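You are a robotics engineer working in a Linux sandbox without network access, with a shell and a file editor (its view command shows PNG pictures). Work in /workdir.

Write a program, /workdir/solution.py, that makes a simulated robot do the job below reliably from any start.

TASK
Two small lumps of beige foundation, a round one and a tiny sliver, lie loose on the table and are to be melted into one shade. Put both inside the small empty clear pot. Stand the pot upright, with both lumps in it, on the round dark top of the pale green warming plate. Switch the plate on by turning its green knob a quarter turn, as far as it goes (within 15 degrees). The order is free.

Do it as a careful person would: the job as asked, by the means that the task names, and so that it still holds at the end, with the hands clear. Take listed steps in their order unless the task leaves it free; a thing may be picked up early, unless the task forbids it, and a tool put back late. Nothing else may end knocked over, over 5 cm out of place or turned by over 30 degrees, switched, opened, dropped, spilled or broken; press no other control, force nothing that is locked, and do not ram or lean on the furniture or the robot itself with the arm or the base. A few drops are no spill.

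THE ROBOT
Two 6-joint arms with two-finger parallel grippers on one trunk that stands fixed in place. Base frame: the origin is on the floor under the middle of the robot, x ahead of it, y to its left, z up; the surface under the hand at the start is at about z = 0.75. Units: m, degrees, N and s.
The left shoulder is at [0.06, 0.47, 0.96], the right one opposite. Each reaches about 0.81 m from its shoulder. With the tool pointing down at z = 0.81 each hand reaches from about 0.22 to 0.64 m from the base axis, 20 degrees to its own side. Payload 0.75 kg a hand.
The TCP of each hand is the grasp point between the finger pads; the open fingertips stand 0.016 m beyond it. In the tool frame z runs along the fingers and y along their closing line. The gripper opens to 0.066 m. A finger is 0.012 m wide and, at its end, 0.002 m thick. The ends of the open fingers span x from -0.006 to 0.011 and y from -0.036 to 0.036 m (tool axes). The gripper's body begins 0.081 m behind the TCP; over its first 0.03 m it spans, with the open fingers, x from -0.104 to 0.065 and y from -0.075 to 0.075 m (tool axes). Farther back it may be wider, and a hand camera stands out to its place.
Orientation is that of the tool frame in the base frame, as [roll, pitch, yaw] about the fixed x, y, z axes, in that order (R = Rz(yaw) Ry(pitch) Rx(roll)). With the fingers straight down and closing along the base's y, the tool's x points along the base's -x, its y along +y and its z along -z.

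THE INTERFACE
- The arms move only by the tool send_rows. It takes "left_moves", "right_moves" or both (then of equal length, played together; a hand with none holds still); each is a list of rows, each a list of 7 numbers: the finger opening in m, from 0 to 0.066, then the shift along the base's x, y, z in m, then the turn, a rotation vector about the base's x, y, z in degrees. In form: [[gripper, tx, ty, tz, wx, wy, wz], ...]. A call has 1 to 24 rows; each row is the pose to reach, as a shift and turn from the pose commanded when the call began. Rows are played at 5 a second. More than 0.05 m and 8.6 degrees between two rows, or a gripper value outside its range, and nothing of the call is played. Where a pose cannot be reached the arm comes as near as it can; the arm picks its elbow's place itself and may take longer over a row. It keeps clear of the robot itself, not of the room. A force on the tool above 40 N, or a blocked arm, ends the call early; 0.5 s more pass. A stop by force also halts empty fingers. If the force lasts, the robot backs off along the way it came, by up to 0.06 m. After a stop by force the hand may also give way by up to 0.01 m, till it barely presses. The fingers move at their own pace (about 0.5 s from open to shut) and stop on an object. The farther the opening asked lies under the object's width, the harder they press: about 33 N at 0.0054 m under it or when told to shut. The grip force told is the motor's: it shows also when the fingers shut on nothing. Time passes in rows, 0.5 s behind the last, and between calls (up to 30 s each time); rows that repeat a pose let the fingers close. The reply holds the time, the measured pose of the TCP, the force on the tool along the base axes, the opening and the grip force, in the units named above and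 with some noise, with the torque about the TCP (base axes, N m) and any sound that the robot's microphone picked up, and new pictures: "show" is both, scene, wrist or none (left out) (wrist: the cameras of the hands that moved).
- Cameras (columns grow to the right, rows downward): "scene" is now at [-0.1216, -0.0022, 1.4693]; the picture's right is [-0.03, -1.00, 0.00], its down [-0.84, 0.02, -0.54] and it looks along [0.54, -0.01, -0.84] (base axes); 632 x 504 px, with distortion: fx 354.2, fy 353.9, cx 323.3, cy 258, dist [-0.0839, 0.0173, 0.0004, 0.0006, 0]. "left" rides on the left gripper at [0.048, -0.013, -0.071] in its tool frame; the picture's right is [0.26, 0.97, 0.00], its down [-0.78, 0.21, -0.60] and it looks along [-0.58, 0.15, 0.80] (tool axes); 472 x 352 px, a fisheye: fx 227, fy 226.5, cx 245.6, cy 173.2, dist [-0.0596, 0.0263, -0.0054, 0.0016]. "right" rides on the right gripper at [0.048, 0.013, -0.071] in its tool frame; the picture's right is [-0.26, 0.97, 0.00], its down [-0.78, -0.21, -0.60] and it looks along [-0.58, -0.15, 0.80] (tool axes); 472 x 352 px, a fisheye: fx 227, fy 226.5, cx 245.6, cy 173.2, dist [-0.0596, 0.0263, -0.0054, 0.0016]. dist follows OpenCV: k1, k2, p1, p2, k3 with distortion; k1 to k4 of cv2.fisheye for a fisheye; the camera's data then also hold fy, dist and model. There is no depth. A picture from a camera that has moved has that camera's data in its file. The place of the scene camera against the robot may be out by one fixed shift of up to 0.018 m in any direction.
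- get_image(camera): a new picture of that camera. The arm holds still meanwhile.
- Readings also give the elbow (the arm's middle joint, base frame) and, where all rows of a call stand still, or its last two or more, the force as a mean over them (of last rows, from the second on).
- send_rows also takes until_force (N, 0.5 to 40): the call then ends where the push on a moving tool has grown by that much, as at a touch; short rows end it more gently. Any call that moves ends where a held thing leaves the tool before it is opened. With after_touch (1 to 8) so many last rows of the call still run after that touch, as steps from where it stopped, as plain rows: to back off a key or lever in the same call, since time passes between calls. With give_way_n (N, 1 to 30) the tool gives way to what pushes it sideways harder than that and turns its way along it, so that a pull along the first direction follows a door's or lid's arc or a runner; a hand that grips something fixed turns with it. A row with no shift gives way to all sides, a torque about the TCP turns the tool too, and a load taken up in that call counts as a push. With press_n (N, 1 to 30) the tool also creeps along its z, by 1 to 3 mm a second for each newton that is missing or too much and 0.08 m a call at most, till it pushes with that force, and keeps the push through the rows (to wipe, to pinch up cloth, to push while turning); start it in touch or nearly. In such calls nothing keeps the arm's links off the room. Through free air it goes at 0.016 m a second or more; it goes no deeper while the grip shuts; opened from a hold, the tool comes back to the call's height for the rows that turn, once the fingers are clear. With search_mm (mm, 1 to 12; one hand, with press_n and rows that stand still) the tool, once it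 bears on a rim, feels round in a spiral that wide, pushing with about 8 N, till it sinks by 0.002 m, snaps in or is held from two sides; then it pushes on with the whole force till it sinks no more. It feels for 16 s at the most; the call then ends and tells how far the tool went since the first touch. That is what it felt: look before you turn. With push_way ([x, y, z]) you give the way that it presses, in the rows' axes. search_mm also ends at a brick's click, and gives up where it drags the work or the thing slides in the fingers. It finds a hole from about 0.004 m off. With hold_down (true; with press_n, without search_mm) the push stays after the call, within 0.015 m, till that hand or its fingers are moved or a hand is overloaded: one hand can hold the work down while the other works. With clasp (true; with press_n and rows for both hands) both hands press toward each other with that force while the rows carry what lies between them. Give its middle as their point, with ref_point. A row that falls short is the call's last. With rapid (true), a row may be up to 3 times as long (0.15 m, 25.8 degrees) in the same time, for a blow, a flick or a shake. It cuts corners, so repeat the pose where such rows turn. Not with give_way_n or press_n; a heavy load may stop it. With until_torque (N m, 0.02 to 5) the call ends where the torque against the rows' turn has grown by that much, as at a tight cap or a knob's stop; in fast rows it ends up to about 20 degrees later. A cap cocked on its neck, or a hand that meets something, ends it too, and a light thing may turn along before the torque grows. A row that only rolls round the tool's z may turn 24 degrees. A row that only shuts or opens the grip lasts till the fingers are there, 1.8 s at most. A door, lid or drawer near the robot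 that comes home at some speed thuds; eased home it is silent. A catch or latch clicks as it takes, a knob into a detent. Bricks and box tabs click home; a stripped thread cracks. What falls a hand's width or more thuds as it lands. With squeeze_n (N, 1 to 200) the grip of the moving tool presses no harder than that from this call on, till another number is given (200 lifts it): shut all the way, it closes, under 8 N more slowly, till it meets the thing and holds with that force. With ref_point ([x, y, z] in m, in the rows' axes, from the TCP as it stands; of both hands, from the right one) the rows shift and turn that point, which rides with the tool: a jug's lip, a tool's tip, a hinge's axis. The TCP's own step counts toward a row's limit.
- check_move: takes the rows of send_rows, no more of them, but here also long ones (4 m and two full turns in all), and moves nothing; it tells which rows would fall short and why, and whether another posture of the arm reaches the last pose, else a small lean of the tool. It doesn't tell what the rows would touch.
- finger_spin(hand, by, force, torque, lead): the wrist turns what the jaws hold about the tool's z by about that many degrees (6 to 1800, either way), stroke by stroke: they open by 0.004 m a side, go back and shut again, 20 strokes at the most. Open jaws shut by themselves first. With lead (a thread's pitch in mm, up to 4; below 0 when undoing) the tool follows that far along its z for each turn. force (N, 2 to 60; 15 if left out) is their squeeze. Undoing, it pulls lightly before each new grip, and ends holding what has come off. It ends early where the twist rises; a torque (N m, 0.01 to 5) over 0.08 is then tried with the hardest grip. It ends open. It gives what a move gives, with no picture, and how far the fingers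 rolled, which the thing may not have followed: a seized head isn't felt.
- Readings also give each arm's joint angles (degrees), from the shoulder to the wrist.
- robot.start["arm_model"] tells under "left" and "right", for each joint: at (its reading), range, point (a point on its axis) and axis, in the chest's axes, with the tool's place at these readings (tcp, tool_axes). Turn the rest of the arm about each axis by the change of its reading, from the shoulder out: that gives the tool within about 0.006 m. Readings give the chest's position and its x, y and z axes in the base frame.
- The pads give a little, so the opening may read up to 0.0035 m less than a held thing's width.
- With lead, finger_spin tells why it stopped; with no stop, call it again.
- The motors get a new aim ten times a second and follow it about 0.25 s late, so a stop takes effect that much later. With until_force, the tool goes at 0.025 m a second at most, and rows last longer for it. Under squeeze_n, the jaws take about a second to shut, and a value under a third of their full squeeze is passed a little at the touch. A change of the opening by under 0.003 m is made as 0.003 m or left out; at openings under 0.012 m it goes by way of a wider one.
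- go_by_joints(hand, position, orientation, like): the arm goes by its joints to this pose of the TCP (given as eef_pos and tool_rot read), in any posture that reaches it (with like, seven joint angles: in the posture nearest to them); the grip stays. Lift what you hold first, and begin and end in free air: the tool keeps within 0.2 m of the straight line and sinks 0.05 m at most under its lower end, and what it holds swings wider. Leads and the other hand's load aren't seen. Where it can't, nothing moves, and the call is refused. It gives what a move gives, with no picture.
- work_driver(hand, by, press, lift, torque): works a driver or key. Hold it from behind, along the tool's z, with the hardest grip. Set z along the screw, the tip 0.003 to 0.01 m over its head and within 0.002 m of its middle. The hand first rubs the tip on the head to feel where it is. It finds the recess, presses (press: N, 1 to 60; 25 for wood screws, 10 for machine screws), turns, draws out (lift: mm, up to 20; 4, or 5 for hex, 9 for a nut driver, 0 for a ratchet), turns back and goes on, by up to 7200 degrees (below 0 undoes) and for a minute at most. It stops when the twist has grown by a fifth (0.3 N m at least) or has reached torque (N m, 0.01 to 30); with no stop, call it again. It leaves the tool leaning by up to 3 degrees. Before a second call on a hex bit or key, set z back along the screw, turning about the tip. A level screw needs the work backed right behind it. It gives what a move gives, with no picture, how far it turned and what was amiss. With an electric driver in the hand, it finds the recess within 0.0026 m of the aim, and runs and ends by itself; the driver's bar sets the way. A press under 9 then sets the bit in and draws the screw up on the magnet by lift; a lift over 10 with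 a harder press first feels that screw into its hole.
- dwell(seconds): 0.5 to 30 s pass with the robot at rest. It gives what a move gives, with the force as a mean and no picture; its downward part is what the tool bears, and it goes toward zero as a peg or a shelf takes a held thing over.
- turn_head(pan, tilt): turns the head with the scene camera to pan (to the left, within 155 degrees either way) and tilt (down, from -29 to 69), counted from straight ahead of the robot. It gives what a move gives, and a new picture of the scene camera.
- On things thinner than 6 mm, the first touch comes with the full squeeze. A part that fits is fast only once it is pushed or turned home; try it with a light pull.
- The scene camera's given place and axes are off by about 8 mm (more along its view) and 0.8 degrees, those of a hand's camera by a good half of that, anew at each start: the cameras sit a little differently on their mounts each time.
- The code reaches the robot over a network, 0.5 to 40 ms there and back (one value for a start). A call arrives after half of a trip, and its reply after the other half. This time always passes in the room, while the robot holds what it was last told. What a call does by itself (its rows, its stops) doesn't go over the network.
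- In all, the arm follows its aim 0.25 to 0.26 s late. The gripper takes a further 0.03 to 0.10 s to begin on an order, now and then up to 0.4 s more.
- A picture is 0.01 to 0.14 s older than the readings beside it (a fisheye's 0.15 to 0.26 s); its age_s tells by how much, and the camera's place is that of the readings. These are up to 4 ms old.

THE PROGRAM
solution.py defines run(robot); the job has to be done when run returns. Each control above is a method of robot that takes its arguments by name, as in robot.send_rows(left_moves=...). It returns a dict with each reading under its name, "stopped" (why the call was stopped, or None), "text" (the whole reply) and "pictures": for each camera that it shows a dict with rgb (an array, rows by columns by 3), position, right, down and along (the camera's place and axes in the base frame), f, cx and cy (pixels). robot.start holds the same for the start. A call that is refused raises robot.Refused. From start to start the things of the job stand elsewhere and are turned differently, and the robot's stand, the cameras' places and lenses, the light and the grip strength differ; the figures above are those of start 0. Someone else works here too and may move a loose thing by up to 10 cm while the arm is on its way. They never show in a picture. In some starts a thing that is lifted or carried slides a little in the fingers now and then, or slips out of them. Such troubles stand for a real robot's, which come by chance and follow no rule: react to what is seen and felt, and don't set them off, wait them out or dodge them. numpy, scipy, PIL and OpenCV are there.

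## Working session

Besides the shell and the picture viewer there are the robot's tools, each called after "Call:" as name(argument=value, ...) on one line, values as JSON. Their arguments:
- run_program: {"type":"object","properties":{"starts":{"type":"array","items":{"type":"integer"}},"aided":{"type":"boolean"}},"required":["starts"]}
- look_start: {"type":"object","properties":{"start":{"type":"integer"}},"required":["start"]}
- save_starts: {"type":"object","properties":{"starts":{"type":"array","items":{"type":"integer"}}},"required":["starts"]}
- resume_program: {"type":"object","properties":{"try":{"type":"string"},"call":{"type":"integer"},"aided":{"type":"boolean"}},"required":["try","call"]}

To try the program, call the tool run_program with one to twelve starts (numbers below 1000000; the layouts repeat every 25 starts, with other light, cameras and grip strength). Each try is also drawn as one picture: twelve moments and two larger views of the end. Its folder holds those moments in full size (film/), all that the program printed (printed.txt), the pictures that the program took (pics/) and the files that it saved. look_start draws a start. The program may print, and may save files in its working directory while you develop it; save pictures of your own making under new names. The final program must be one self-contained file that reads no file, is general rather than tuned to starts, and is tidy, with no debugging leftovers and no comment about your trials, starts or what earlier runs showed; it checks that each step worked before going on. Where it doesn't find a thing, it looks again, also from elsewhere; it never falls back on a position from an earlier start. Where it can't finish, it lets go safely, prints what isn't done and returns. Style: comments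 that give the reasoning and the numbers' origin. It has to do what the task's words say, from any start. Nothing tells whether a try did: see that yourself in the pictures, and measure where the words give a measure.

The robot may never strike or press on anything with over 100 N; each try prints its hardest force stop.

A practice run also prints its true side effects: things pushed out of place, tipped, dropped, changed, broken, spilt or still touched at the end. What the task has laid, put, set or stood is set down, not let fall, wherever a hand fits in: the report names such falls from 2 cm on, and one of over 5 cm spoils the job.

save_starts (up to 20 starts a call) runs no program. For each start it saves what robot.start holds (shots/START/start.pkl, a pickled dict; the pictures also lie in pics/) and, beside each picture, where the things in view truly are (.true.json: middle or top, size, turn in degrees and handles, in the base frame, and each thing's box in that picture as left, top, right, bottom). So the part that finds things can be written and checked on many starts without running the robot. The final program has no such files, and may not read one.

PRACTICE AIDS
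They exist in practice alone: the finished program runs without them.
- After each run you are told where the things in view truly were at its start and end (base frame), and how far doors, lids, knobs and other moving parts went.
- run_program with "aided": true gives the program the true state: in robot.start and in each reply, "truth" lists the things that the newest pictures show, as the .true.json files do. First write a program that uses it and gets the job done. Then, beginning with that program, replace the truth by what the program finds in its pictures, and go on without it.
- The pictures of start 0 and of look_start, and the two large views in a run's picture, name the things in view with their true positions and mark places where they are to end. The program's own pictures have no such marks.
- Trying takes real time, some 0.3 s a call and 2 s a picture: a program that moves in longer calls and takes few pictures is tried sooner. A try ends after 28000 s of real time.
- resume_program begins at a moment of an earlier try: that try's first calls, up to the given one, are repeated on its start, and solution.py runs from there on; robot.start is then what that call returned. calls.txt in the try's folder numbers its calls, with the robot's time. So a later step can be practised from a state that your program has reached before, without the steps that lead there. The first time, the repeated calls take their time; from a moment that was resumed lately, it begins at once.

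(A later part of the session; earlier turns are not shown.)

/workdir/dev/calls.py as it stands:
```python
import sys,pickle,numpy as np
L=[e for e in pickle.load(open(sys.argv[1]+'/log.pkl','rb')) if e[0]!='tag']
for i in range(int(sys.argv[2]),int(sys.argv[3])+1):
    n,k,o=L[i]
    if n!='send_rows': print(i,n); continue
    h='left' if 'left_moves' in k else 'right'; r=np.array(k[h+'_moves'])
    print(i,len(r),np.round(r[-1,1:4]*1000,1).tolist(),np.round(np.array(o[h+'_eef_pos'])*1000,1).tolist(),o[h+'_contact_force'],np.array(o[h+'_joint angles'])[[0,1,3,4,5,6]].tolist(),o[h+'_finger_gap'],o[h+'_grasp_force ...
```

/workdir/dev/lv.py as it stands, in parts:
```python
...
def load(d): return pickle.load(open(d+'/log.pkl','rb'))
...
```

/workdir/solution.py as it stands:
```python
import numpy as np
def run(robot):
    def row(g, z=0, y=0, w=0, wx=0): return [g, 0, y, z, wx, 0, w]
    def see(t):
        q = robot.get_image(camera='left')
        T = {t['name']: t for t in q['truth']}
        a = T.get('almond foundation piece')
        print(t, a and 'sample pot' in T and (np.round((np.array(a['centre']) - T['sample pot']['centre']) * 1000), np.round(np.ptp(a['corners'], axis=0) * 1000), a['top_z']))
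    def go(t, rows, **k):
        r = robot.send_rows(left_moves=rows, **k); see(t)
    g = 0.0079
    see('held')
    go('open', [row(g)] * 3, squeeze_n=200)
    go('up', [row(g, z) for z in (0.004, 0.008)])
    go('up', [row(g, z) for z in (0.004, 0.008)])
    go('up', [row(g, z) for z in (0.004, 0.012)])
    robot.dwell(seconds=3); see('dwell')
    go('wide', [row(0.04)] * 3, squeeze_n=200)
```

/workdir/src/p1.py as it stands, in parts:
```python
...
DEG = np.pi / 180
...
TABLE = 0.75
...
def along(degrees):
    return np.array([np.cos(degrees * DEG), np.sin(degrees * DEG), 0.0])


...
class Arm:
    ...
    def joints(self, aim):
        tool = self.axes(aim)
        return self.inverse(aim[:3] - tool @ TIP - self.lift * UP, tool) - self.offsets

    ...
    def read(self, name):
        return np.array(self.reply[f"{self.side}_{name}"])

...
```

View /workdir/dev/v.png

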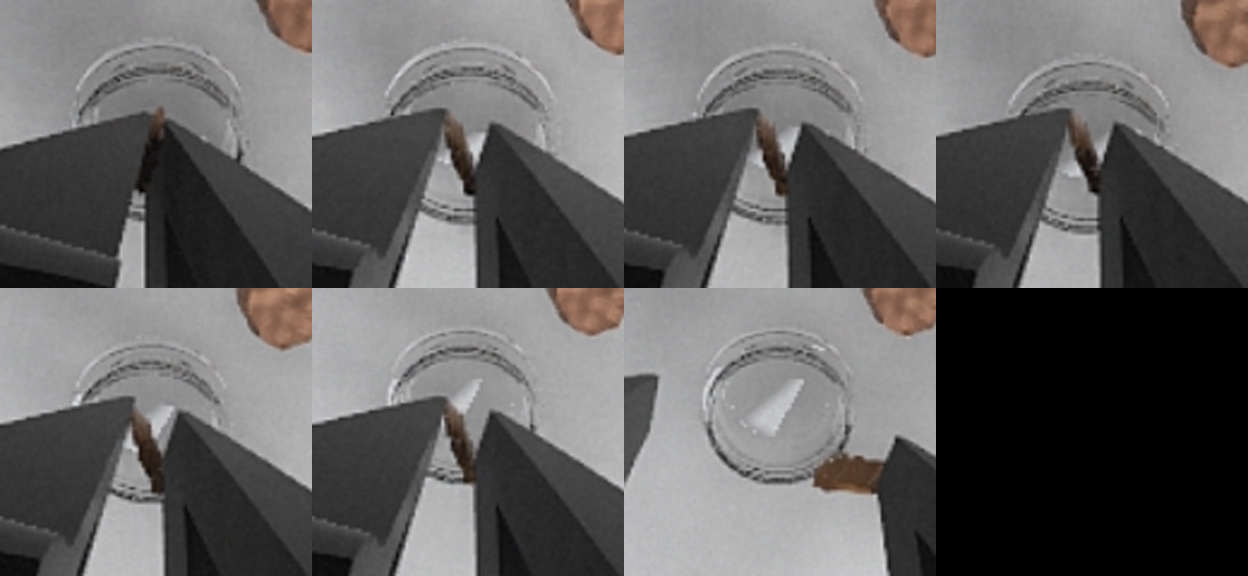

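```bash
cd /workdir && for s in 5 7 4 6; do echo == $s; grep -vE "\] (knob \[|turned|pot \[|cam)" runs/022_start$s/dbg.txt | cut -c1-170 | tail -n +$([ $s = 7 ] && echo 6 || echo 1) | tail -$([ $s = 7 ] && echo 50 || ([ $s = 5 ] && echo 20 || echo 5)); done | grep -vE "\] (round|sliver|down|lifted|clinging)"; python3 - <<'E'
import pickle
for s in (5,7):
    L=[e for e in pickle.load(open(f'/workdir/runs/022_start{s}/log.pkl','rb')) if e[0]!='tag']
    for i,(n,k,o) in enumerate(L):
        if n=='send_rows' and 'out of reach' in o['text']: print(s,i,len(k['left_moves']),[l for l in o['text'].split('\n') if 'reach' in l],o['left_joint angles'])
E
```

```text
== 5
[317] in pot 261.25 [ 1.7 -1.6  7. ] true [-9. -5. -1.] [2. 0. 2.]
[333] shift pot [380.  60. 750.]
[337] pot check 255.75
[350] touch [756.1 755.8 754.7 754.2 750.  750.  750.  750. ]
[357] grip pot 0 90 29.9 9.8 [-2.5 -1.4 -0.1]
[368] touch [761.1 761.1 760.4 757.7 757.6 752.8 752.9 752.8 752.4]
[369] set down 2.4 [-7.7 -2.1  2.5] 29.9 [-52.03  59.54  59.61  -0.5   64.4    1.1 ]
[379] !! out of reach 47.9 0.1 [ 10.5 -11.2  -7.4]
[379] SETBACK a move ended early: out of reach
[383] survey 0 [('round', [380.0, 58.0])] [[772.0, 220.0], [707.0, 188.0]]
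[385] in pot 263.5 [ 1.8 -1.2  7. ] true [-7. -6. -1.] [3. 0. 2.]
[390] pot check 188.5
[400] touch [758.9 756.3 755.3 754.8 754.8 754.8]
[403] grip pot 0 38 29.9 10.7 [-2.1 -0.5 -0.5]
[408] disc [ 0.3 -2.2 -0.3] 0.53
[416] touch [791.  786.9 784.4 784.  780.6 780.6 780.6 780.6]
[417] set down 0.9 [-2.2 -0.4  0.6] 29.9 [-19.9   78.83  30.97   2.5   20.9   -0.5 ]
[428] check 191.75 [-1.3  0.8  9. ] true [-7.  0.  9.]
== 7
[25] shift [-10.8  -6.9   0. ]
[27] survey 0 [('sliver', [317.0, 101.0]), ('pot', [414.0, 128.0]), ('round', [336.0, 21.0])] [[812.0, 232.0], [766.0, 287.0]]
[36] knob grip 6 6 18.0 e 32 dip 42 [-0.1 -0.6 -0.3]
[48] knob grip 27.0 2 0.0 e 32 dip 40 [-0.3  0.2 -0.2]
[61] knob grip 27.0 2 0.0 e 32 dip 39 [ 0.9 -0.7  4.4]
[72] knob grip 27.0 2 0.0 e 32 dip 40 [0.6 0.1 0.5]
[84] knob grip 14.774161993665189 2 0.0 e 32 dip 46 [-0.2  1.1 -0.5]
[97] knob grip 6 6 29.7 e 32 dip 47 [-0.6  1.  -1.1]
[106] in pot 0.0 0.0 true [-98. -27.  -5.] [ -78. -107.   -2.]
[120] touch [755.  754.8 753.3 752.2 752.2 752.2]
[124] !! stopped in row 3 (left hand): the held thing left the tool; the commanded pose is now the measured one 2.2 0.6 [ 2.5 -0.9  1.3]
[125] grip sliver 50 90 1.3 2.0 [-0.4 -0.3 -0.1]
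[140] release [ 0.6 -2.9  2.7] 1.3 dip 90
[147] in pot 68.25 [6.7 6.3 7. ] true [ 7.  6. -1.] [ -78. -106.   -2.]
[165] touch [756.8 756.8 756.1 754.6 751.1 751.  750.8 750.7]
[173] grip round 0 90 14.0 2.0 [-0.6  0.3  0.5]
[188] release [-1.3 -0.9  0.3] 14.0 dip 90
[195] in pot 257.0 [2.4 2.9 7. ] true [ 8.  7. -1.] [2. 3. 2.]
[201] shift pot [400. 150. 750.]
[205] pot check 229.0
[218] touch [755.7 755.3 753.6 753.1 749.9 749.9 749.8 749.8]
[225] grip pot 0 90 30.1 9.4 [-0.8 -1.5  0.7]
[237] touch [761.7 761.6 760.2 757.1 755.3 754.1 751.7 751.7 751.7 751.5]
[238] set down 1.5 [-7.5  0.1  1.7] 30.1 [-43.11  50.62  77.68  -2.8   52.2    1.  ]
[252] !! out of reach 48.1 0.1 [11.5 -9.7 -6.4]
[252] SETBACK a move ended early: out of reach
[256] survey 0 [('round', [397.0, 154.0])] [[776.0, 240.0], [726.0, 292.0]]
[258] in pot 260.5 [2.5 2.9 7. ] true [ 8.  6. -1.] [1. 3. 2.]
[263] pot check 182.5
[274] touch [759.8 757.5 756.3 754.8 754.7 754.5 754.5]
[277] grip pot 0 38 30.1 10.3 [-1.  -0.4 -0.2]
[282] disc [-3.7 -2.  -3.6] 0.46
[289] touch [790.2 784.4 782.9 781.6 781.7 780.9 780.8]
[290] set down -1.7 [-1.9  0.  -1.6] 30.1 [-17.6   78.93  30.37  -1.1   18.7    0.  ]
[301] check 185.25 [-7.6  4.8  9. ] true [-12.   4.   9.]
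== 4
[198] disc [-0.8  1.7 -5.3] 0.53
[203] touch [797.9 793.1 793.  792.  791.7]
[204] set down 5.5 [ 9.7 -8.2 12.6] 29.8 [24.6  68.63 38.27 -6.2  45.3   4.  ]
[213] check 246.75 [ 9.1 -9.   9. ] true [  9. -10.   9.]
== 6
[407] disc [-0.3 -0.3 -0.9] 0.66
[418] touch [793.7 793.4 789.1 789.1 786.6 785.5 784.8 782.5 782.4 782.4 782.4]
[419] set down -0.2 [-1.1  1.6  1.1] 29.8 [-27.6   73.33  32.07   0.    42.6   -0.9 ]
[430] check 176.5 [ 0.8 -0.3  9. ] true [-3.  2.  9.]
5 379 14 ["left hand out of reach, approached as far as the arm can: row 9 (row 9: the arm can't take that pose from this posture; short by 0.02 m and 3.0 degrees)"] [52.8, 22.4, 0.0, 113.5, 27.9, 2.2, -30.5]
7 252 14 ["left hand out of reach, approached as far as the arm can: row 8 (row 8: the arm can't take that pose from this posture; short by 0.017 m and 5.0 degrees)"] [44.3, 15.3, 0.0, 123.0, 23.3, 2.0, -22.8]
```

```bash
cd /workdir && python3 - <<'E'
import pickle,sys
sys.path.insert(0,'dev')
exec(open('src/p1.py').read())
np.set_printoptions(precision=0,suppress=True,linewidth=170)
class R: start=pickle.load(open('shots/0/start.pkl','rb'))
a=Arm(R,'left'); print(a.shoulder*1000,a.upper,a.fore,a.hand, R.start['arm_model']['left']['range'])
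rs=np.arange(.36,.70,.03); print('r      ',rs*1000)
for dip in (38,45,55):
  for h in (0,0.04,0.068):
    print(dip,h,np.array([a.joints(np.r_[a.shoulder[:2]+r*along(-50)[:2],TABLE+h,0,dip])[4]/DEG for r in rs]))
E
python3 dev/calls.py runs/022_start7 250 252|cut -c1-170; python3 dev/calls.py runs/022_start7 260 262|cut -c1-170;  python3 dev/calls.py runs/022_start7 277 281|cut -c1-170; python3 dev/calls.py runs/022_start4 196 205 |cut -c1-170; grep -h "grip pot" runs/022*/dbg.txt
```

```text
[ 60. 470. 960.] 0.30582709167109445 0.30000683325551103 0.199716048428763 [[-175.0, 175.0], [-104.0, 70.0], [0.0, 0.0], [2.0, 178.0], [-175.0, 175.0], [-105.0, 126.0], [-175.0, 175.0]]
r       [360. 390. 420. 450. 480. 510. 540. 570. 600. 630. 660. 690.]
38 0 [-55. -49. -44. -39. -34. -30. -25. -21. -16. -11.  -6.   0.]
38 0.04 [-45. -40. -36. -32. -28. -24. -20. -16. -11.  -7.  -2.   4.]
38 0.068 [-37. -33. -30. -26. -23. -19. -16. -12.  -8.  -3.   1.   7.]
45 0 [-40. -35. -30. -26. -22. -17. -13.  -9.  -4.   1.   6.  13.]
45 0.04 [-30. -26. -23. -19. -15. -12.  -8.  -4.   1.   5.  10.  16.]
45 0.068 [-22. -20. -17. -14. -10.  -7.  -4.   0.   4.   9.  14.  19.]
55 0 [-20. -16. -12.  -8.  -4.  -0.   4.   9.  13.  19.  25.  32.]
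55 0.04 [-11.  -8.  -5.  -1.   2.   6.  10.  14.  18.  23.  29.  36.]
55 0.068 [-4. -2.  1.  4.  7. 10. 14. 17. 22. 26. 32. 39.]
250 get_image
251 3 [0.0, 0.0, 0.0] [400.6, 128.9, 855.1] [-1.6, 2.7, -1.5] [44.6, 31.3, 84.6, 1.3, 62.7, -0.3] 0.0481 0.1 
252 14 [-12.9, 19.1, -0.9] [390.6, 143.9, 856.7] [11.5, -9.7, -6.4] [44.3, 15.3, 123.0, 23.3, 2.0, -22.8] 0.0481 0.1 
260 3 [0.0, 0.0, 0.0] [403.6, 132.0, 846.4] [5.7, -5.2, 2.6] [44.5, 32.4, 84.4, 0.1, 62.3, 0.8] 0.0481 0.0 
261 14 [-17.6, 19.5, -0.5] [385.9, 152.1, 848.2] [-1.2, 1.2, 2.8] [44.3, 17.2, 132.5, 0.4, -22.1, 0.6] 0.0481 0.1 
262 7 [0.5, 0.3, -45.9] [387.4, 153.4, 802.4] [1.1, 0.4, 2.7] [44.3, 26.3, 132.1, 0.9, -31.0, 0.1] 0.0481 0.0 
277 3 [0.0, 0.0, 0.0] [390.0, 150.7, 771.9] [3.0, -3.5, 2.5] [44.1, 32.9, 130.3, 0.0, -36.0, 0.6] 0.0301 10.3 
278 8 [0.2, -0.1, 29.0] [385.5, 154.5, 791.7] [-0.9, -1.2, -3.8] [44.1, 27.9, 131.9, 0.1, -31.4, 0.6] 0.0301 9.5 
279 8 [0.5, -0.5, 34.6] [386.9, 153.5, 827.7] [-0.6, 1.4, -1.1] [44.2, 20.9, 132.2, 0.5, -24.8, 0.1] 0.0301 9.7 
280 24 [347.4, 89.3, 8.7] [732.1, 238.2, 836.9] [-25.4, 8.6, 4.6] [19.0, 54.9, 60.0, 0.5, 12.3, 0.2] 0.0301 10.0 
281 7 [26.9, 6.1, 8.6] [761.9, 244.6, 837.8] [-5.9, 1.3, 0.1] [17.8, 61.6, 46.2, 0.3, 19.3, 0.5] 0.0301 10.1 
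196 8 [0.5, 0.1, 32.2] [438.5, -65.2, 830.5] [0.8, 0.4, 0.9] [47.7, 33.2, 91.7, -5.0, 27.0, 3.2] 0.0298 10.0 
197 23 [224.5, -138.8, 12.1] [662.1, -203.4, 834.2] [0.0, -1.5, -0.3] [24.6, 53.4, 52.2, -3.5, 46.8, 1.4] 0.0298 10.2 
198 get_image
199 9 [3.2, 1.6, -29.2] [664.0, -201.1, 806.5] [-16.4, -6.5, 0.1] [24.6, 56.4, 51.6, -3.1, 44.2, 1.0] 0.0298 9.8 
200 1 [0.8, -3.6, -11.5] [666.1, -204.6, 801.9] [-28.6, -12.8, 2.7] [24.6, 57.2, 51.0, -4.6, 44.4, 2.6] 0.0298 9.9 
201 1 [-0.3, -0.1, -1.5] [666.2, -204.7, 801.8] [-7.4, -4.0, 4.5] [24.6, 57.2, 51.0, -4.7, 44.4, 2.6] 0.0298 9.7 
202 1 [-0.3, -0.1, -1.5] [666.0, -204.7, 800.8] [-14.3, -7.0, 3.7] [24.6, 57.3, 51.0, -4.7, 44.4, 2.6] 0.0298 10.0 
203 1 [-0.3, -0.1, -1.5] [665.9, -204.7, 800.5] [-8.9, -3.9, 4.3] [24.6, 57.3, 50.9, -4.7, 44.4, 2.6] 0.0298 9.2 
204 1 [5.6, -1.7, 11.8] [670.8, -206.6, 807.6] [-25.7, -12.6, 2.1] [24.6, 57.4, 49.5, -6.2, 45.3, 4.0] 0.0298 9.7 
205 3 [0.0, 0.0, 0.0] [669.3, -206.8, 807.1] [-10.9, -5.2, -1.4] [24.6, 57.4, 49.5, -6.0, 45.8, 4.0] 0.0477 0.1 
[194] grip pot 0 60 29.8 9.7 [ 4.5 -2.6  0.9]
[248] grip pot 0 90 29.9 9.8 [-1.9 -1.3  0.7]
[357] grip pot 0 90 29.9 9.8 [-2.5 -1.4 -0.1]
[403] grip pot 0 38 29.9 10.7 [-2.1 -0.5 -0.5]
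[217] grip pot 0 84 29.6 9.6 [-0.3 -0.6 -0.6]
[402] grip pot 0 59 29.8 9.3 [-0.3 -0.   0.4]
[225] grip pot 0 90 30.1 9.4 [-0.8 -1.5  0.7]
[277] grip pot 0 38 30.1 10.3 [-1.  -0.4 -0.2]
[166] grip pot -50 89 29.4 10.0 [ 0.5 -0.7 -0. ]
[353] grip pot 0 60 29.8 10.3 [0.4 0.2 0. ]
```

```bash
cd /workdir && grep '!!' runs/022_start4/dbg.txt | cut -c1-150; cat > dev/cm.py <<'E'
"""cm.py RUN a b : measured minus summed command (no resync), mm and deg"""
import sys,pickle,numpy as np
from scipy.spatial.transform import Rotation as R
np.set_printoptions(precision=1,suppress=True,linewidth=170)
L=[e for e in pickle.load(open(sys.argv[1]+'/log.pkl','rb')) if e[0]!='tag']
for i,(n,k,o) in enumerate(L):
    if n=='go_by_joints': p=np.array(k['position']); r=R.from_euler('xyz',k['orientation'],degrees=True); h=k['hand']; P=globals().setdefault('P',{}); P[h]=(p,r)
    if n=='send_rows':
        h='left' if 'left_moves' in k else 'right'; row=np.array(k[h+'_moves'][-1]); p,r=P[h]
        p=p+row[1:4]; r=R.from_rotvec(row[4:],degrees=True)*r
        mp=np.array(o[h+'_eef_pos']); mr=R.from_euler('xyz',o[h+'_tool_rot'],degrees=True)
        if int(sys.argv[2])<=i<=int(sys.argv[3]): print(i,len(k[h+'_moves']),row[1:4]*1000,mp*1000,(mp-p)*1000,(mr*r.inv()).as_rotvec(degrees=True),o[h+'_contact_force'],(o['stopped'] or '')[:18])
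        P[h]=(mp,mr) if o['stopped'] else (p,r)
E
python3 dev/cm.py runs/022_start7 121 142; python3 dev/cm.py runs/022_start7 108 113
```

```text
[97] !! stopped in row 3 (right hand): the held thing left the tool; the commanded pose is now the measured one 0.0 27.1 [-4.6 -6.8 -0.6]
121 1 [ 2.9 -4.  11.4] [321.9  96.2 766.5] [-3.1  4.8 -9.8] [1.2 0.7 0. ] [-3.7, 5.7, -0.5] 
123 6 [-0.5  0.4  0.6] [321.   96.3 766.5] [ -3.5   4.6 -10.3] [1.2 0.8 0.1] [-1.1, 3.0, -0.4] 
124 3 [0. 0. 0.] [320.6  96.2 766.6] [ -3.9   4.5 -10.2] [1.3 0.8 0. ] [2.5, -0.9, 1.3] stopped in row 3 (
125 3 [ 3.8 -4.2 10.2] [320.8  96.  766.9] [-3.6  4.  -9.9] [ 1.1  0.7 -0.1] [-0.8, 0.4, -6.0] 
126 8 [-0.3  0.3 29.7] [325.   91.9 805.4] [ 0.9 -0.4 -1.2] [0.  0.  0.1] [-0.1, 1.9, -1.0] 
128 7 [-0.6  0.6 14.3] [322.2  92.1 818.3] [-1.3 -0.7 -2.6] [ 0.1  0.2 -0. ] [2.6, -4.2, -0.5] 
129 14 [107.9  15.    1.2] [430.5 107.5 819. ] [-0.9 -0.3 -3.1] [-0.2  1.5  0.1] [-7.7, 6.4, -1.1] 
131 8 [-11.7  10.1 -17.6] [420.6 117.4 800. ] [ 0.9 -0.5 -4.5] [-0.2  1.3  0.1] [5.1, -4.7, -2.0] 
132 4 [-0.5 -0.2 -0.2] [419.1 116.8 800.1] [-0.1 -1.  -4.2] [-0.2  1.3 -0. ] [3.4, -2.1, -1.0] 
133 4 [-0.2  0.1 -0.4] [418.7 116.8 800. ] [-0.3 -1.1 -3.9] [-0.2  1.4 -0. ] [3.9, -3.4, -1.1] 
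134 4 [-0.2  0.2 -0.4] [418.4 116.6 799.7] [-0.4 -1.4 -3.8] [-0.3  1.4 -0. ] [3.4, -2.8, -1.2] 
135 4 [-0.2  0.2 -0.4] [417.1 117.7 797. ] [-1.5 -0.5 -6.1] [-0.1  1.2 -0. ] [-0.6, 1.3, -3.2] 
136 9 [  0.1   0.3 -17.3] [418.  118.4 782.8] [-0.7 -0.2 -2.9] [-0.2  1.2 -0.2] [-7.4, 5.7, -0.9] 
137 4 [-0.2  0.5 -1.1] [417.7 118.7 781.2] [-0.8 -0.4 -3.4] [-0.1  1.3 -0.1] [-6.3, 5.4, -0.8] 
138 4 [-0.3  0.2 -0.6] [417.4 118.1 780.1] [-0.8 -1.2 -3.9] [-0.3  1.1 -0.1] [2.7, -3.9, -1.9] 
139 4 [-0.1  0.2 -0.3] [415.6 121.1 778. ] [-2.5  1.6 -5.7] [ 0.3  1.3 -0.1] [-8.9, 8.9, -2.2] 
140 4 [ 0.1 -0.1  0. ] [418. 118. 781.] [-0.2 -1.3 -2.7] [-0.2  1.1 -0. ] [0.1, 0.6, -0.6] 
141 3 [0. 0. 0.] [417.7 118.1 781. ] [-0.5 -1.2 -2.7] [-0.2  1.2 -0. ] [3.7, -2.7, -0.6] 
142 8 [-0.3  0.3 27.5] [417.2 118.4 809.6] [-0.7 -1.2 -1.6] [-0.2  1.  -0. ] [-0.2, 0.6, -1.6] 
110 3 [0. 0. 0.] [329.9  78.7 851.6] [-2.6  2.8 -9.8] [ 0.9  0.7 -0.1] [1.4, -2.1, 1.5] 
111 14 [-8.6 15.  -0.8] [322.9  93.8 851.2] [-1.   3.  -9.4] [1.  0.5 0.1] [-0.8, 1.1, -1.0] 
112 7 [  0.3  -0.3 -50.7] [322.6  93.6 801.1] [-1.5  3.1 -8.8] [0.9 0.7 0.1] [2.9, -4.7, 1.2] 
```

```bash
cd /workdir && cat build.sh && wc -l src/*.py && cat src/p1.py
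```

```text
cat src/p1.py src/p2.py src/p3.py src/dbg.py > solution.py && python3 -m py_compile solution.py
   33 src/dbg.py
   24 src/exp.py
  310 src/p1.py
  223 src/p2.py
  552 src/p3.py
   89 src/t1.py
 1231 total
import contextlib

import cv2
import numpy as np
from scipy import ndimage, optimize
from scipy.spatial.transform import Rotation

DEG = np.pi / 180
UP = np.array([0.0, 0.0, 1.0])
TABLE = 0.75
OPEN = 0.066
TIP = np.array([0.004, 0.0, 0.016])
POT_R, POT_H = 0.0155, 0.017
DISC_R, DISC_Z = 0.045, TABLE + 0.024
KNOB_R, KNOB_H, KNOB_Z = 0.0103, 0.014, TABLE + 0.022
KNOB_TO_DISC = 0.072


class Setback(Exception):
    """A step did not work out; the message says what was seen or felt."""


class NotFound(Setback):
    """A search for a thing came up empty."""


def rot_y(a):
    c, s = np.cos(a), np.sin(a)
    return np.array([[c, 0, s], [0, 1, 0], [-s, 0, c]])


def rot_z(a):
    c, s = np.cos(a), np.sin(a)
    return np.array([[c, -s, 0], [s, c, 0], [0, 0, 1]])


def heading(v):
    return np.arctan2(v[1], v[0]) / DEG


def along(degrees):
    return np.array([np.cos(degrees * DEG), np.sin(degrees * DEG), 0.0])


def wrap(degrees, period=360):
    return (degrees + period / 2) % period - period / 2


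def apart(a, b):
    return np.hypot(a[0] - b[0], a[1] - b[1])


def at_height(p, z):
    return np.array([p[0], p[1], z])


class View:
    """One picture, with the place and the lens of the camera that took it."""

    def __init__(self, picture):
        self.rgb = np.asarray(picture["rgb"]).astype(np.float32)
        self.grey = self.rgb.mean(2)
        self.place = np.array(picture["position"], float)
        axes = np.array([picture["right"], picture["down"], picture["along"]], float).T
        self.axes = Rotation.from_matrix(axes).as_matrix()
        self.focal = np.array([picture["f"], picture.get("fy", picture["f"])])
        self.centre = np.array([picture["cx"], picture["cy"]])
        self.dist = np.array(picture.get("dist", np.zeros(5)), float)
        self.fisheye = picture.get("model") == "fisheye"

    def project(self, points):
        v, k = (np.asarray(points) - self.place) @ self.axes, self.dist
        if self.fisheye:
            r = np.hypot(v[..., 0], v[..., 1]) + 1e-12
            t = np.arctan2(r, v[..., 2])
            u = v[..., :2] * (t * np.polyval([*k[3::-1], 1], t * t) / r)[..., None]
        else:
            x, y = v[..., 0] / v[..., 2], v[..., 1] / v[..., 2]
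            r2 = x * x + y * y
            g = np.polyval([k[4], k[1], k[0], 1], r2)
            u = np.stack([x * g + 2 * k[2] * x * y + k[3] * (r2 + 2 * x * x),
                          y * g + 2 * k[3] * x * y + k[2] * (r2 + 2 * y * y)], -1)
        return u * self.focal + self.centre

    def rays(self, pixels):
        pixels = np.asarray(pixels, float)
        undistort = cv2.fisheye.undistortPoints if self.fisheye else cv2.undistortPoints
        u = ((pixels - self.centre) / self.focal).reshape(-1, 1, 2)
        v = np.c_[undistort(u, np.eye(3), self.dist).reshape(-1, 2), np.ones(len(u))]
        v /= np.linalg.norm(v, axis=1, keepdims=True)
        return (v @ self.axes.T).reshape(pixels.shape[:-1] + (3,))

    def on_level(self, pixels, z):
        d = self.rays(pixels)
        return self.place + d * ((z - self.place[2]) / np.minimum(d[..., 2], -0.02))[..., None]

    def pixels_per_mm(self, point):
        return self.focal[0] / np.linalg.norm(point - self.place) / 1000


def sample(image, pixels):
    return ndimage.map_coordinates(image, [pixels[..., 1], pixels[..., 0]], order=1, mode="nearest")


class Arm:
    def __init__(self, robot, side):
        self.robot, self.side, self.reply = robot, side, robot.start
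        model = robot.start["arm_model"][side]
        points = np.vstack([np.array(model["point"])[[1, 3, 5]], model["tcp"]])
        self.shoulder = points[0] + robot.start["chest position"]
        self.upper, self.fore, self.hand = np.linalg.norm(np.diff(points, axis=0), axis=1)
        self.offsets = np.zeros(6)      # true joint angles less the read ones
        self.lift = 0.0                 # true height less the computed one
        self.camera_shift = np.zeros(3)  # true less given place of the camera, tool axes
        self.lag_error = np.zeros((2, 6))  # learnt, for joints turning forth and back
        self.gap = OPEN
        self.command = self.aim = None

    # Kinematics.

    def forward(self, q):
        upper = rot_z(q[0]) @ rot_y(q[1])
        fore = upper @ rot_y(q[2])
        tool = fore @ rot_z(q[3]) @ rot_y(q[4]) @ rot_z(q[5])
        links = self.upper * upper[:, 2] + self.fore * fore[:, 2] + self.hand * tool[:, 2]
        return self.shoulder + links, tool

    def inverse(self, tcp, tool):
        wrist = tcp - self.hand * tool[:, 2] - self.shoulder
        cos = (wrist @ wrist - self.upper ** 2 - self.fore ** 2) / (2 * self.upper * self.fore)
        elbow = np.arccos(np.clip(cos, -1, 1))
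        waist = np.arctan2(wrist[1], wrist[0])
        lean = (np.arctan2(np.hypot(*wrist[:2]), wrist[2])
                - np.arctan2(self.fore * np.sin(elbow), self.upper + self.fore * np.cos(elbow)))
        rest = (rot_z(waist) @ rot_y(lean + elbow)).T @ tool
        twist = wrap(np.arctan2(rest[1, 2], rest[0, 2]), np.pi)
        rest = rot_z(-twist) @ rest
        return np.array([waist, lean, elbow, twist,
                         np.arctan2(rest[0, 2], rest[2, 2]), np.arctan2(rest[1, 0], rest[1, 1])])

    def bearing(self, point):
        return heading(point[:2] - self.shoulder[:2])

    def axes(self, aim):
        return (rot_z((self.bearing(aim) + aim[3]) * DEG) @ rot_y((aim[4] - 90) * DEG)
                @ np.diag([-1.0, 1.0, -1.0]))

    def joints(self, aim):
        tool = self.axes(aim)
        return self.inverse(aim[:3] - tool @ TIP - self.lift * UP, tool) - self.offsets

    def steepest(self, point, turn=0, elbow=48):
        dips = np.arange(90, 24, -1.0)
        bends = np.array([self.joints(np.r_[point, turn, d])[2] / DEG for d in dips])
        return float(np.interp(elbow, np.maximum.accumulate(bends), dips))

    # Readings.

    def read(self, name):
        return np.array(self.reply[f"{self.side}_{name}"])

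    def read_pose(self):
        return self.read("eef_pos"), Rotation.from_euler("xyz", self.read("tool_rot") * DEG).as_matrix()

    def read_joints(self):
        s = -1 if self.side == "left" else 1
        q = self.read("joint angles")[[0, 1, 3, 4, 5, 6]] * [s, 1, 1, s, 1, s] + [0, 11.23, -11.23, 0, 0, 0]
        if q[2] > 45:
            q[:3] = self.inverse(*self.read_pose())[:3] / DEG
        return q * DEG

    def corrected(self, q, tcp, tool):
        (p0, r0), (p1, r1) = self.forward(q), self.forward(q + self.offsets)
        return tcp + p1 - p0 + self.lift * UP, r1 @ r0.T @ tool

    def pose(self):
        tcp, tool = self.corrected(self.read_joints(), *self.read_pose())
        return tcp + tool @ TIP, tool

    def tip(self):
        return self.pose()[0]

    def look(self):
        view = View(self.robot.get_image(camera=self.side)["pictures"][self.side])
        view.readings = (self.read_joints(), *self.read_pose())
        _, tcp, tool = view.readings
        view.mount = (view.place - tcp) @ tool, tool.T @ view.axes
        return self.locate(view)

    def locate(self, view):
        view.tcp, view.tool = self.corrected(*view.readings)
        view.place = view.tcp + view.tool @ (view.mount[0] + self.camera_shift)
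        view.axes = view.tool @ view.mount[1]
        return view

    # Motion.

    def anchor(self, aim):
        self.aim = np.array(aim, float)
        self.command = self.joints(self.aim)
        tcp, tool = self.forward(self.command)
        self.reply = self.robot.go_by_joints(
            hand=self.side, position=tcp.tolist(),
            orientation=Rotation.from_matrix(tool).as_euler("xyz", degrees=True).tolist())

    def lag(self, q, way=0):
        tcp, tool = self.forward(q)
        rising = 0.3 + 4.7 * apart(tcp - 0.15 * tool[:, 2], self.shoulder)
        forth, back = self.lag_error + DEG * np.array([
            [-0.15, 0.1 * rising, -0.1, -0.1, -0.15, -0.1],
            [0.15, rising, 0.25 + 0.7 * np.sin(q[1] + q[2]), 0.1, 0.4, 0.1]])
        rest = forth + (back - forth) * [0.5, 0.36, 0.46, 0.5, 0.5, 0.5]
        return rest + (np.where(way > 0, forth, back) - rest) * np.abs(way)

    def rows(self, commands):
        p0, r0 = self.forward(self.command)
        return {f"{self.side}_moves": [
            np.r_[self.gap, p - p0, Rotation.from_matrix(r @ r0.T).as_rotvec() / DEG].tolist()
            for p, r in map(self.forward, commands)]}

    def allows(self, aim):
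        return "fall short" not in self.robot.check_move(**self.rows([self.joints(aim)]))["text"]

    def send(self, commands, **options):
        steps, q = [], self.command
        for c in commands:
            (p0, r0), (p1, r1) = self.forward(q), self.forward(c)
            n = 1 + int(max(np.linalg.norm(p1 - p0) / 0.045,
                            Rotation.from_matrix(r1 @ r0.T).magnitude() / (8 * DEG)))
            steps += list(np.linspace(q, c, n + 1)[1:])
            q = c
        while steps:
            part, steps = steps[:24], steps[24:]
            self.reply = self.robot.send_rows(**self.rows(part), **options)
            self.command = part[-1]
            stop = self.reply["stopped"] or ("out of reach" if "out of reach" in self.reply["text"] else None)
            if stop:
                dbg('!!', stop, mm(self.opening()), self.read('grasp_force'), self.read('contact_force'))
                self.command = self.read_joints()
                if "left the tool" not in stop or self.gap == 0:
                    self.adopt()
                    raise Setback(f"a move ended early: {stop}")
                reached = np.argmin(np.abs(part - self.command).sum(1))
                return self.send(part[reached:] + steps, **options)

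    def follow(self, path, free=True):
        way, last, commands = np.zeros(6), self.read_joints(), []
        for q in path:
            moves = np.abs(q - last) > DEG * np.array([0.06, 0.06, 0.09, 0.25, 0.15, 0.25])
            way, last = np.where(moves, np.sign(q - last), way), np.where(moves, q, last)
            commands.append(q - self.lag(q, way))
        self.send(commands + [commands[-1]] * 2 + [path[-1] - self.lag(path[-1])])
        if free:
            miss = np.clip(self.read_joints() - path[-1], -0.4 * DEG, 0.4 * DEG)
            self.lag_error = np.clip(self.lag_error + 0.4 * miss * [way > 0, way < 0], -DEG, DEG)

    def move(self, point, turn=None, dip=None, elbow=None, step=0.03, fine=False, free=True):
        aim = np.r_[point, self.aim[3] if turn is None else turn, self.aim[4] if dip is None else dip]
        way = aim - self.aim
        n = 1 + int(max(np.linalg.norm(way[:3]) / step, np.abs(way[3:]).max() / 6))
        aims = [self.aim + way * share for share in (*np.arange(1, n) / n, 1 - 0.4 / n, 1 - 0.1 / n, 1)]
        if elbow:
            aims = [np.r_[a[:4], self.steepest(a[:3], a[3], elbow)] for a in aims]
        self.follow([self.joints(a) for a in aims], free)
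        self.aim = aims[-1]
        for _ in range(4 * fine):
            miss = self.tip() - point
            if np.hypot(*miss[:2]) < 0.0012 and abs(miss[2]) < 0.0007:
                break
            self.follow([self.joints(self.aim)], free)

    def grip(self, gap, squeeze=200):
        self.gap = gap
        self.send([self.command] * 3, squeeze_n=squeeze)
        return self.opening()

    def opening(self):
        return float(self.read("finger_gap"))

    def touch_down(self, depth=0.025):
        q = self.read_joints()
        lower = np.array([0, 1, 0, 0, 0, 0])
        heights = [self.tip()[2]]
        while len(heights) < 5 or heights[-4] - heights[-1] > 0.0015:
            if heights[0] - heights[-1] > depth:
                self.adopt()
                raise Setback("nothing was felt under the hand")
            q = q + lower * 0.0015 / apart(self.aim, self.shoulder)
            self.send([q - self.lag(q, lower)])
            heights.append(self.tip()[2])
        dbg('touch', mm(heights))
        q = self.read_joints()
        self.send([q - self.lag(q)])
        self.aim[2] = heights[-1]
        return heights[-1]

    def fold(self):
        q = self.read_joints()
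        if q[2] < 46 * DEG:
            bend = 50 * DEG - q[2]
            raised = q - [0, 0.7 * bend, 0, 0, 0, 0]
            self.follow(np.linspace(q, raised, 6)[1:])
            self.follow(np.linspace(raised, raised + [0, 0, bend, 0, 0, 0], 6)[1:])
            self.adopt()

    def adopt(self):
        tip, tool = self.pose()
        facing = heading(tool[:, 1]) - 90
        dip = np.arctan2(-tool[2, 2], tool[:, 2] @ along(facing)) / DEG
        self.aim = np.r_[tip, wrap(facing - self.bearing(tip)), dip]
```

```bash
cd /workdir && cat src/p2.py
```

```text
def blur(image, sigma):
    return cv2.GaussianBlur(image, (0, 0), sigma)


def circle(radius, z, count, facing=0.0, span=360.0):
    angles = (facing + span * ((np.arange(count) + 0.5) / count - 0.5)) * DEG
    return np.c_[radius * np.cos(angles), radius * np.sin(angles), np.full(count, z)]


def largest(mask):
    labels, _ = ndimage.label(mask)
    return labels == 1 + np.argmax(np.bincount(labels.ravel(), minlength=2)[1:])


def colours(view):
    bright = view.rgb[(view.grey > np.percentile(view.grey, 55)) & (view.rgb.max(2) < 250)]
    rgb = blur(view.rgb, 0.7) / np.median(bright / bright.mean(1, keepdims=True), 0)
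    red, green, blue = np.moveaxis(rgb / (rgb.sum(2, keepdims=True) + 30), 2, 0)
    return red - blue, green - 0.7 * red - 0.3 * blue


def finger_corner(view, corner):
    guess = view.project(view.tcp + view.tool @ corner)
    behind = corner + [0, np.sign(corner[1]) * 0.002, -0.01]
    outward = guess - view.project(view.tcp + view.tool @ behind)
    pixels = guess + np.mgrid[-30:30:0.25, -30:30:0.25].transpose(1, 2, 0)
    grey = sample(view.grey, pixels)
    finger = pixels[largest(grey < np.percentile(grey, [2, 75]).mean())]
    reach = finger @ outward / np.linalg.norm(outward)
    return finger[reach > reach.max() - 0.5].mean(0)


def find_lumps(view):
    warm = colours(view)[0]
    widest, least, smallest = (61, 0.05, 0.004) if view.fisheye else (21, 0.016, 0.0)
    warm -= cv2.morphologyEx(blur(warm, 2), cv2.MORPH_OPEN, np.ones((widest, widest)))
    white = np.percentile(view.grey, 80)
    labels, _ = ndimage.label(warm > least)
    lumps = []
    for n, (rows, cols) in enumerate(ndimage.find_objects(labels), 1):
        own = labels[rows, cols] == n
        if own.sum() < 3 or max(own.shape) > widest:
            continue
        pixels = np.mgrid[cols.start - 8:cols.stop + 8:1 / 3, rows.start - 8:rows.stop + 8:1 / 3].transpose(1, 2, 0)
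        level = np.percentile(warm[rows, cols][own], 75)
        inside = (sample(warm, pixels) > level / 2) & (sample(np.pad(own, 1) * 1.0, pixels + 1 - [cols.start, rows.start]) > 0)
        inside = ndimage.binary_fill_holes(inside)
        middle = pixels[inside].mean(0)
        place = view.on_level(middle, TABLE + 0.005)
        spread = np.linalg.eigvalsh(np.cov(view.rays(pixels[inside]).T))[1:] - (0.7 / view.focal[0]) ** 2
        size = 4 * np.sqrt(np.maximum(spread, 0)) * np.linalg.norm(place - view.place)
        distance = ndimage.distance_transform_edt(~inside) / 3
        around = sample(view.grey, pixels[(distance > 3) & (distance < 6)])
        ground = np.percentile(around, 70)
        clear = np.mean(around > 0.75 * ground)
        across = np.sqrt(size.prod())
        kind = "round" if across > 0.013 else "sliver"
        shade = np.percentile(sample(view.grey, pixels[inside]), 25) / ground
        if (across >= smallest and size[1] < 0.024 and clear > 0.6
                and ground > 0.5 * white and shade < 0.9 and on_table(place)):
            lumps.append(dict(kind=kind, pixel=middle, size=size, pixels=pixels[inside], clear=clear, level=level, shade=shade,
                              place=view.on_level(middle, TABLE + (0.006 if kind == "round" else 0.003))))
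    return lumps


def on_table(place):
    return 0.17 < place[0] < 0.85 and abs(place[1]) < 0.6


def best_fit(view, score, guess, radius, step):
    """Move guess across the line of sight, then freely, to where score is best."""
    frame = np.linalg.svd((guess - view.place)[None])[2]
    grid = guess + np.mgrid[-radius:radius:step, -radius:radius:step].reshape(2, -1).T @ frame[1:]
    guess = grid[np.argmax(score(grid[:, None]))]
    fit = optimize.minimize(lambda x: -score(guess + x @ frame), np.zeros(3), method="Nelder-Mead",
                            options=dict(initial_simplex=np.eye(4, 3, -1) * [4 * step, step, step], xatol=5e-5))
    return guess + fit.x @ frame, -fit.fun


def fit_cylinder(view, guess, radius, height, search):
    """Foot of a dark upright cylinder near guess, from its outline."""
    light = np.log(blur(view.grey, 1.0) + 20)
    slope = np.array(np.gradient(light)[::-1])
    slope /= np.linalg.norm(slope, axis=0) + 0.06
    for _ in range(2):
        near = heading(view.place - guess)
        side = np.linspace(0, height, 2 + int(6 * height / radius))[1:-1, None] * UP
        model = np.vstack([circle(radius, 0, 24, near, 180), radius * along(near + 90) + side,
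                           circle(radius, height, 24, near + 180, 180), radius * along(near - 90) + side[::-1]])
        outline = view.project(guess + model)
        normal = (np.roll(outline, 1, 0) - np.roll(outline, -1, 0)) @ [[0, -1], [1, 0]]
        normal /= np.linalg.norm(normal, axis=1, keepdims=True)

        def score(foot):
            pixels = view.project(foot + model)
            return (sample(slope[0], pixels) @ normal[:, 0] + sample(slope[1], pixels) @ normal[:, 1]) / len(model)

        step = 0.0015 / view.pixels_per_mm(guess)
        guess, quality = best_fit(view, score, guess, search, step)
        search = 2 * step
    return guess, quality


CELL = 0.002


def table_grid(x, y):
    return np.stack(np.broadcast_arrays(x[:, None], y, TABLE), -1)


GRID = table_grid(np.arange(0.18, 1.0, CELL), np.arange(-0.65, 0.65, CELL))


def from_above(view, image, points):
    """The picture's values at a grid of points; 0 where it does not reach."""
    offset = points - view.place
    ahead = offset @ view.axes[:, 2] > 0.5 * np.linalg.norm(offset, axis=-1)
    pixels = np.full(points.shape[:2] + (2,), -9, np.float32)
    pixels[ahead] = view.project(points[ahead])
    return cv2.remap(image.astype(np.float32), pixels, None, cv2.INTER_LINEAR)


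def on_ring(plan, cells):
    """For each cell of a plan, its values at 32 points on a circle of that many cells round it."""
    return np.array([np.roll(plan, np.round(p[:2]).astype(int), (0, 1)) for p in circle(cells, 0, 32)])


def peaks(plan, points, count):
    tops = (plan == ndimage.maximum_filter(plan, 21)) & (plan > 0)
    return sorted(zip(plan[tops], points[tops]), key=lambda top: -top[0])[:count]


def thin_lines(view, width):
    """How much darker than its surroundings each pixel is, for marks under width pixels wide."""
    grey = blur(view.grey, 0.7)
    size = max(int(width) | 1, 5)
    around = cv2.morphologyEx(grey, cv2.MORPH_CLOSE, cv2.getStructuringElement(cv2.MORPH_ELLIPSE, (size, size)))
    return np.sqrt(np.clip((around - grey) / (around + 20), 0, 0.2)) * (around > 70)


def bare_table(view):
    """Pixels that show the plain white top: bright, without colour and without edges."""
    grey = blur(view.grey, 1.0)
    rough = cv2.morphologyEx(grey, cv2.MORPH_GRADIENT, np.ones((3, 3))) > 0.07 * grey
    return (grey > 0.55 * np.percentile(grey, 80)) & (np.abs(colours(view)[0]) < 0.025) & ~rough


def find_rims(view, grid):
    points, step = grid + 0.014 * UP, grid[1, 0, 0] - grid[0, 0, 0]
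    half = 0.0028 if view.fisheye else 0.0045
    light = np.log(from_above(view, blur(view.grey, 0.9 if view.fisheye else 0.4), points) + 20)
    inner, rim, outer = (on_ring(light, (0.0128 + d) / step) for d in (-half, 0, half))
    beside = np.minimum(inner, outer)
    glassy = (beside > np.log(0.5 * np.percentile(view.grey, 80) + 20)) & (beside - rim < 0.6)
    return peaks((np.clip((beside - rim) / 0.05, -0.3, 1) * glassy).mean(0), grid, 4)


def find_plate(view):
    points = GRID + (DISC_Z - TABLE) * UP
    light = from_above(view, np.log(view.grey + 20), points)
    edge = np.percentile(on_ring(light, (DISC_R + 0.006) / CELL) - on_ring(light, (DISC_R - 0.005) / CELL), 25, axis=0)
    green = blur(colours(view)[1], 1.3)
    best, found = 0.0015, None
    for contrast, disc in peaks(edge, points, 8):
        knobs = disc + circle(KNOB_TO_DISC, KNOB_Z - DISC_Z, 90)
        greens = sample(green, view.project(knobs + KNOB_H / 2 * UP))
        score = min(contrast, 0.2) * greens.max()
        if score > best and greens.max() > 0.013:
            best, found = score, (disc, knobs[np.argmax(greens)])
    return found


def pointer_heading(view, knob):
    """Where the white line on the knob's top points."""
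    angles = np.arange(0, 360, 2.0)
    out, side = np.array([along(a) for a in angles]), np.array([along(a + 90) for a in angles])
    line = knob + KNOB_H * UP + np.linspace(0.002, 0.009, 12)[:, None, None] * out
    grey = np.array([sample(view.grey, view.project(line + shift * side))
                     for shift in np.linspace(-0.003, 0.003, 25)])
    ridge = grey[8:-8] - np.maximum(grey[:-16], grey[16:])
    score = np.sqrt(np.clip(ridge, 0, None)).mean(1).max(0)
    return angles[np.argmax(ndimage.gaussian_filter1d(score, 3, mode="wrap"))]


def beige_at(view, place, radius):
    """Area and middle of what is beige within radius of the line of sight to place."""
    frame = np.linalg.svd((place - view.place)[None])[2][1:]
    grid = np.mgrid[-radius:radius:0.0005, -radius:radius:0.0005].reshape(2, -1).T
    pixels = view.project(place + grid[np.hypot(*grid.T) < radius] @ frame)
    pixels = pixels[sample(colours(view)[0], pixels) > 0.06]
    return len(pixels) * 0.25, view.on_level(pixels, place[2]) if len(pixels) else None


def open_table(view):
    """For each cell of GRID, the share of bare table top within some 45 mm of it."""
    bare = from_above(view, bare_table(view), GRID) > 0.5
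    return largest(ndimage.binary_opening(bare, iterations=3))


def cell(place):
    return tuple(np.clip(np.round((place - GRID[0, 0])[:2] / CELL).astype(int), 0, np.array(GRID.shape[:2]) - 1))


def pot_model(view, foot):
    to_camera = view.place - foot
    near, slant = heading(to_camera), np.hypot(*to_camera[:2]) / np.linalg.norm(to_camera)
    parts = [(circle(0.0127, 0.0155, 40), 1.0), (circle(0.0129, 0.013, 40), 0.6),
             (circle(0.0145, 0.0005, 20, near, 140), 2.5 * slant ** 2),
             (circle(0.020, 0.018, 20, near + 180, 200), -1.0), (circle(0.020, -0.002, 20, near, 200), -1.0)]
    weights = np.concatenate([np.full(len(points), weight) for points, weight in parts])
    return np.vstack([points for points, _ in parts]), weights / weights[weights > 0].sum()


def fit_pot(view, guess, search):
    scale = view.pixels_per_mm(guess)
    lines = blur(thin_lines(view, 5 * scale), 0.5 * scale)
    for radius in (search, 0.002):
        model, weights = pot_model(view, guess)
        guess, quality = best_fit(view, lambda foot: sample(lines, view.project(foot + model)) @ weights,
                                  guess, radius, 0.001)
    return guess, quality
```

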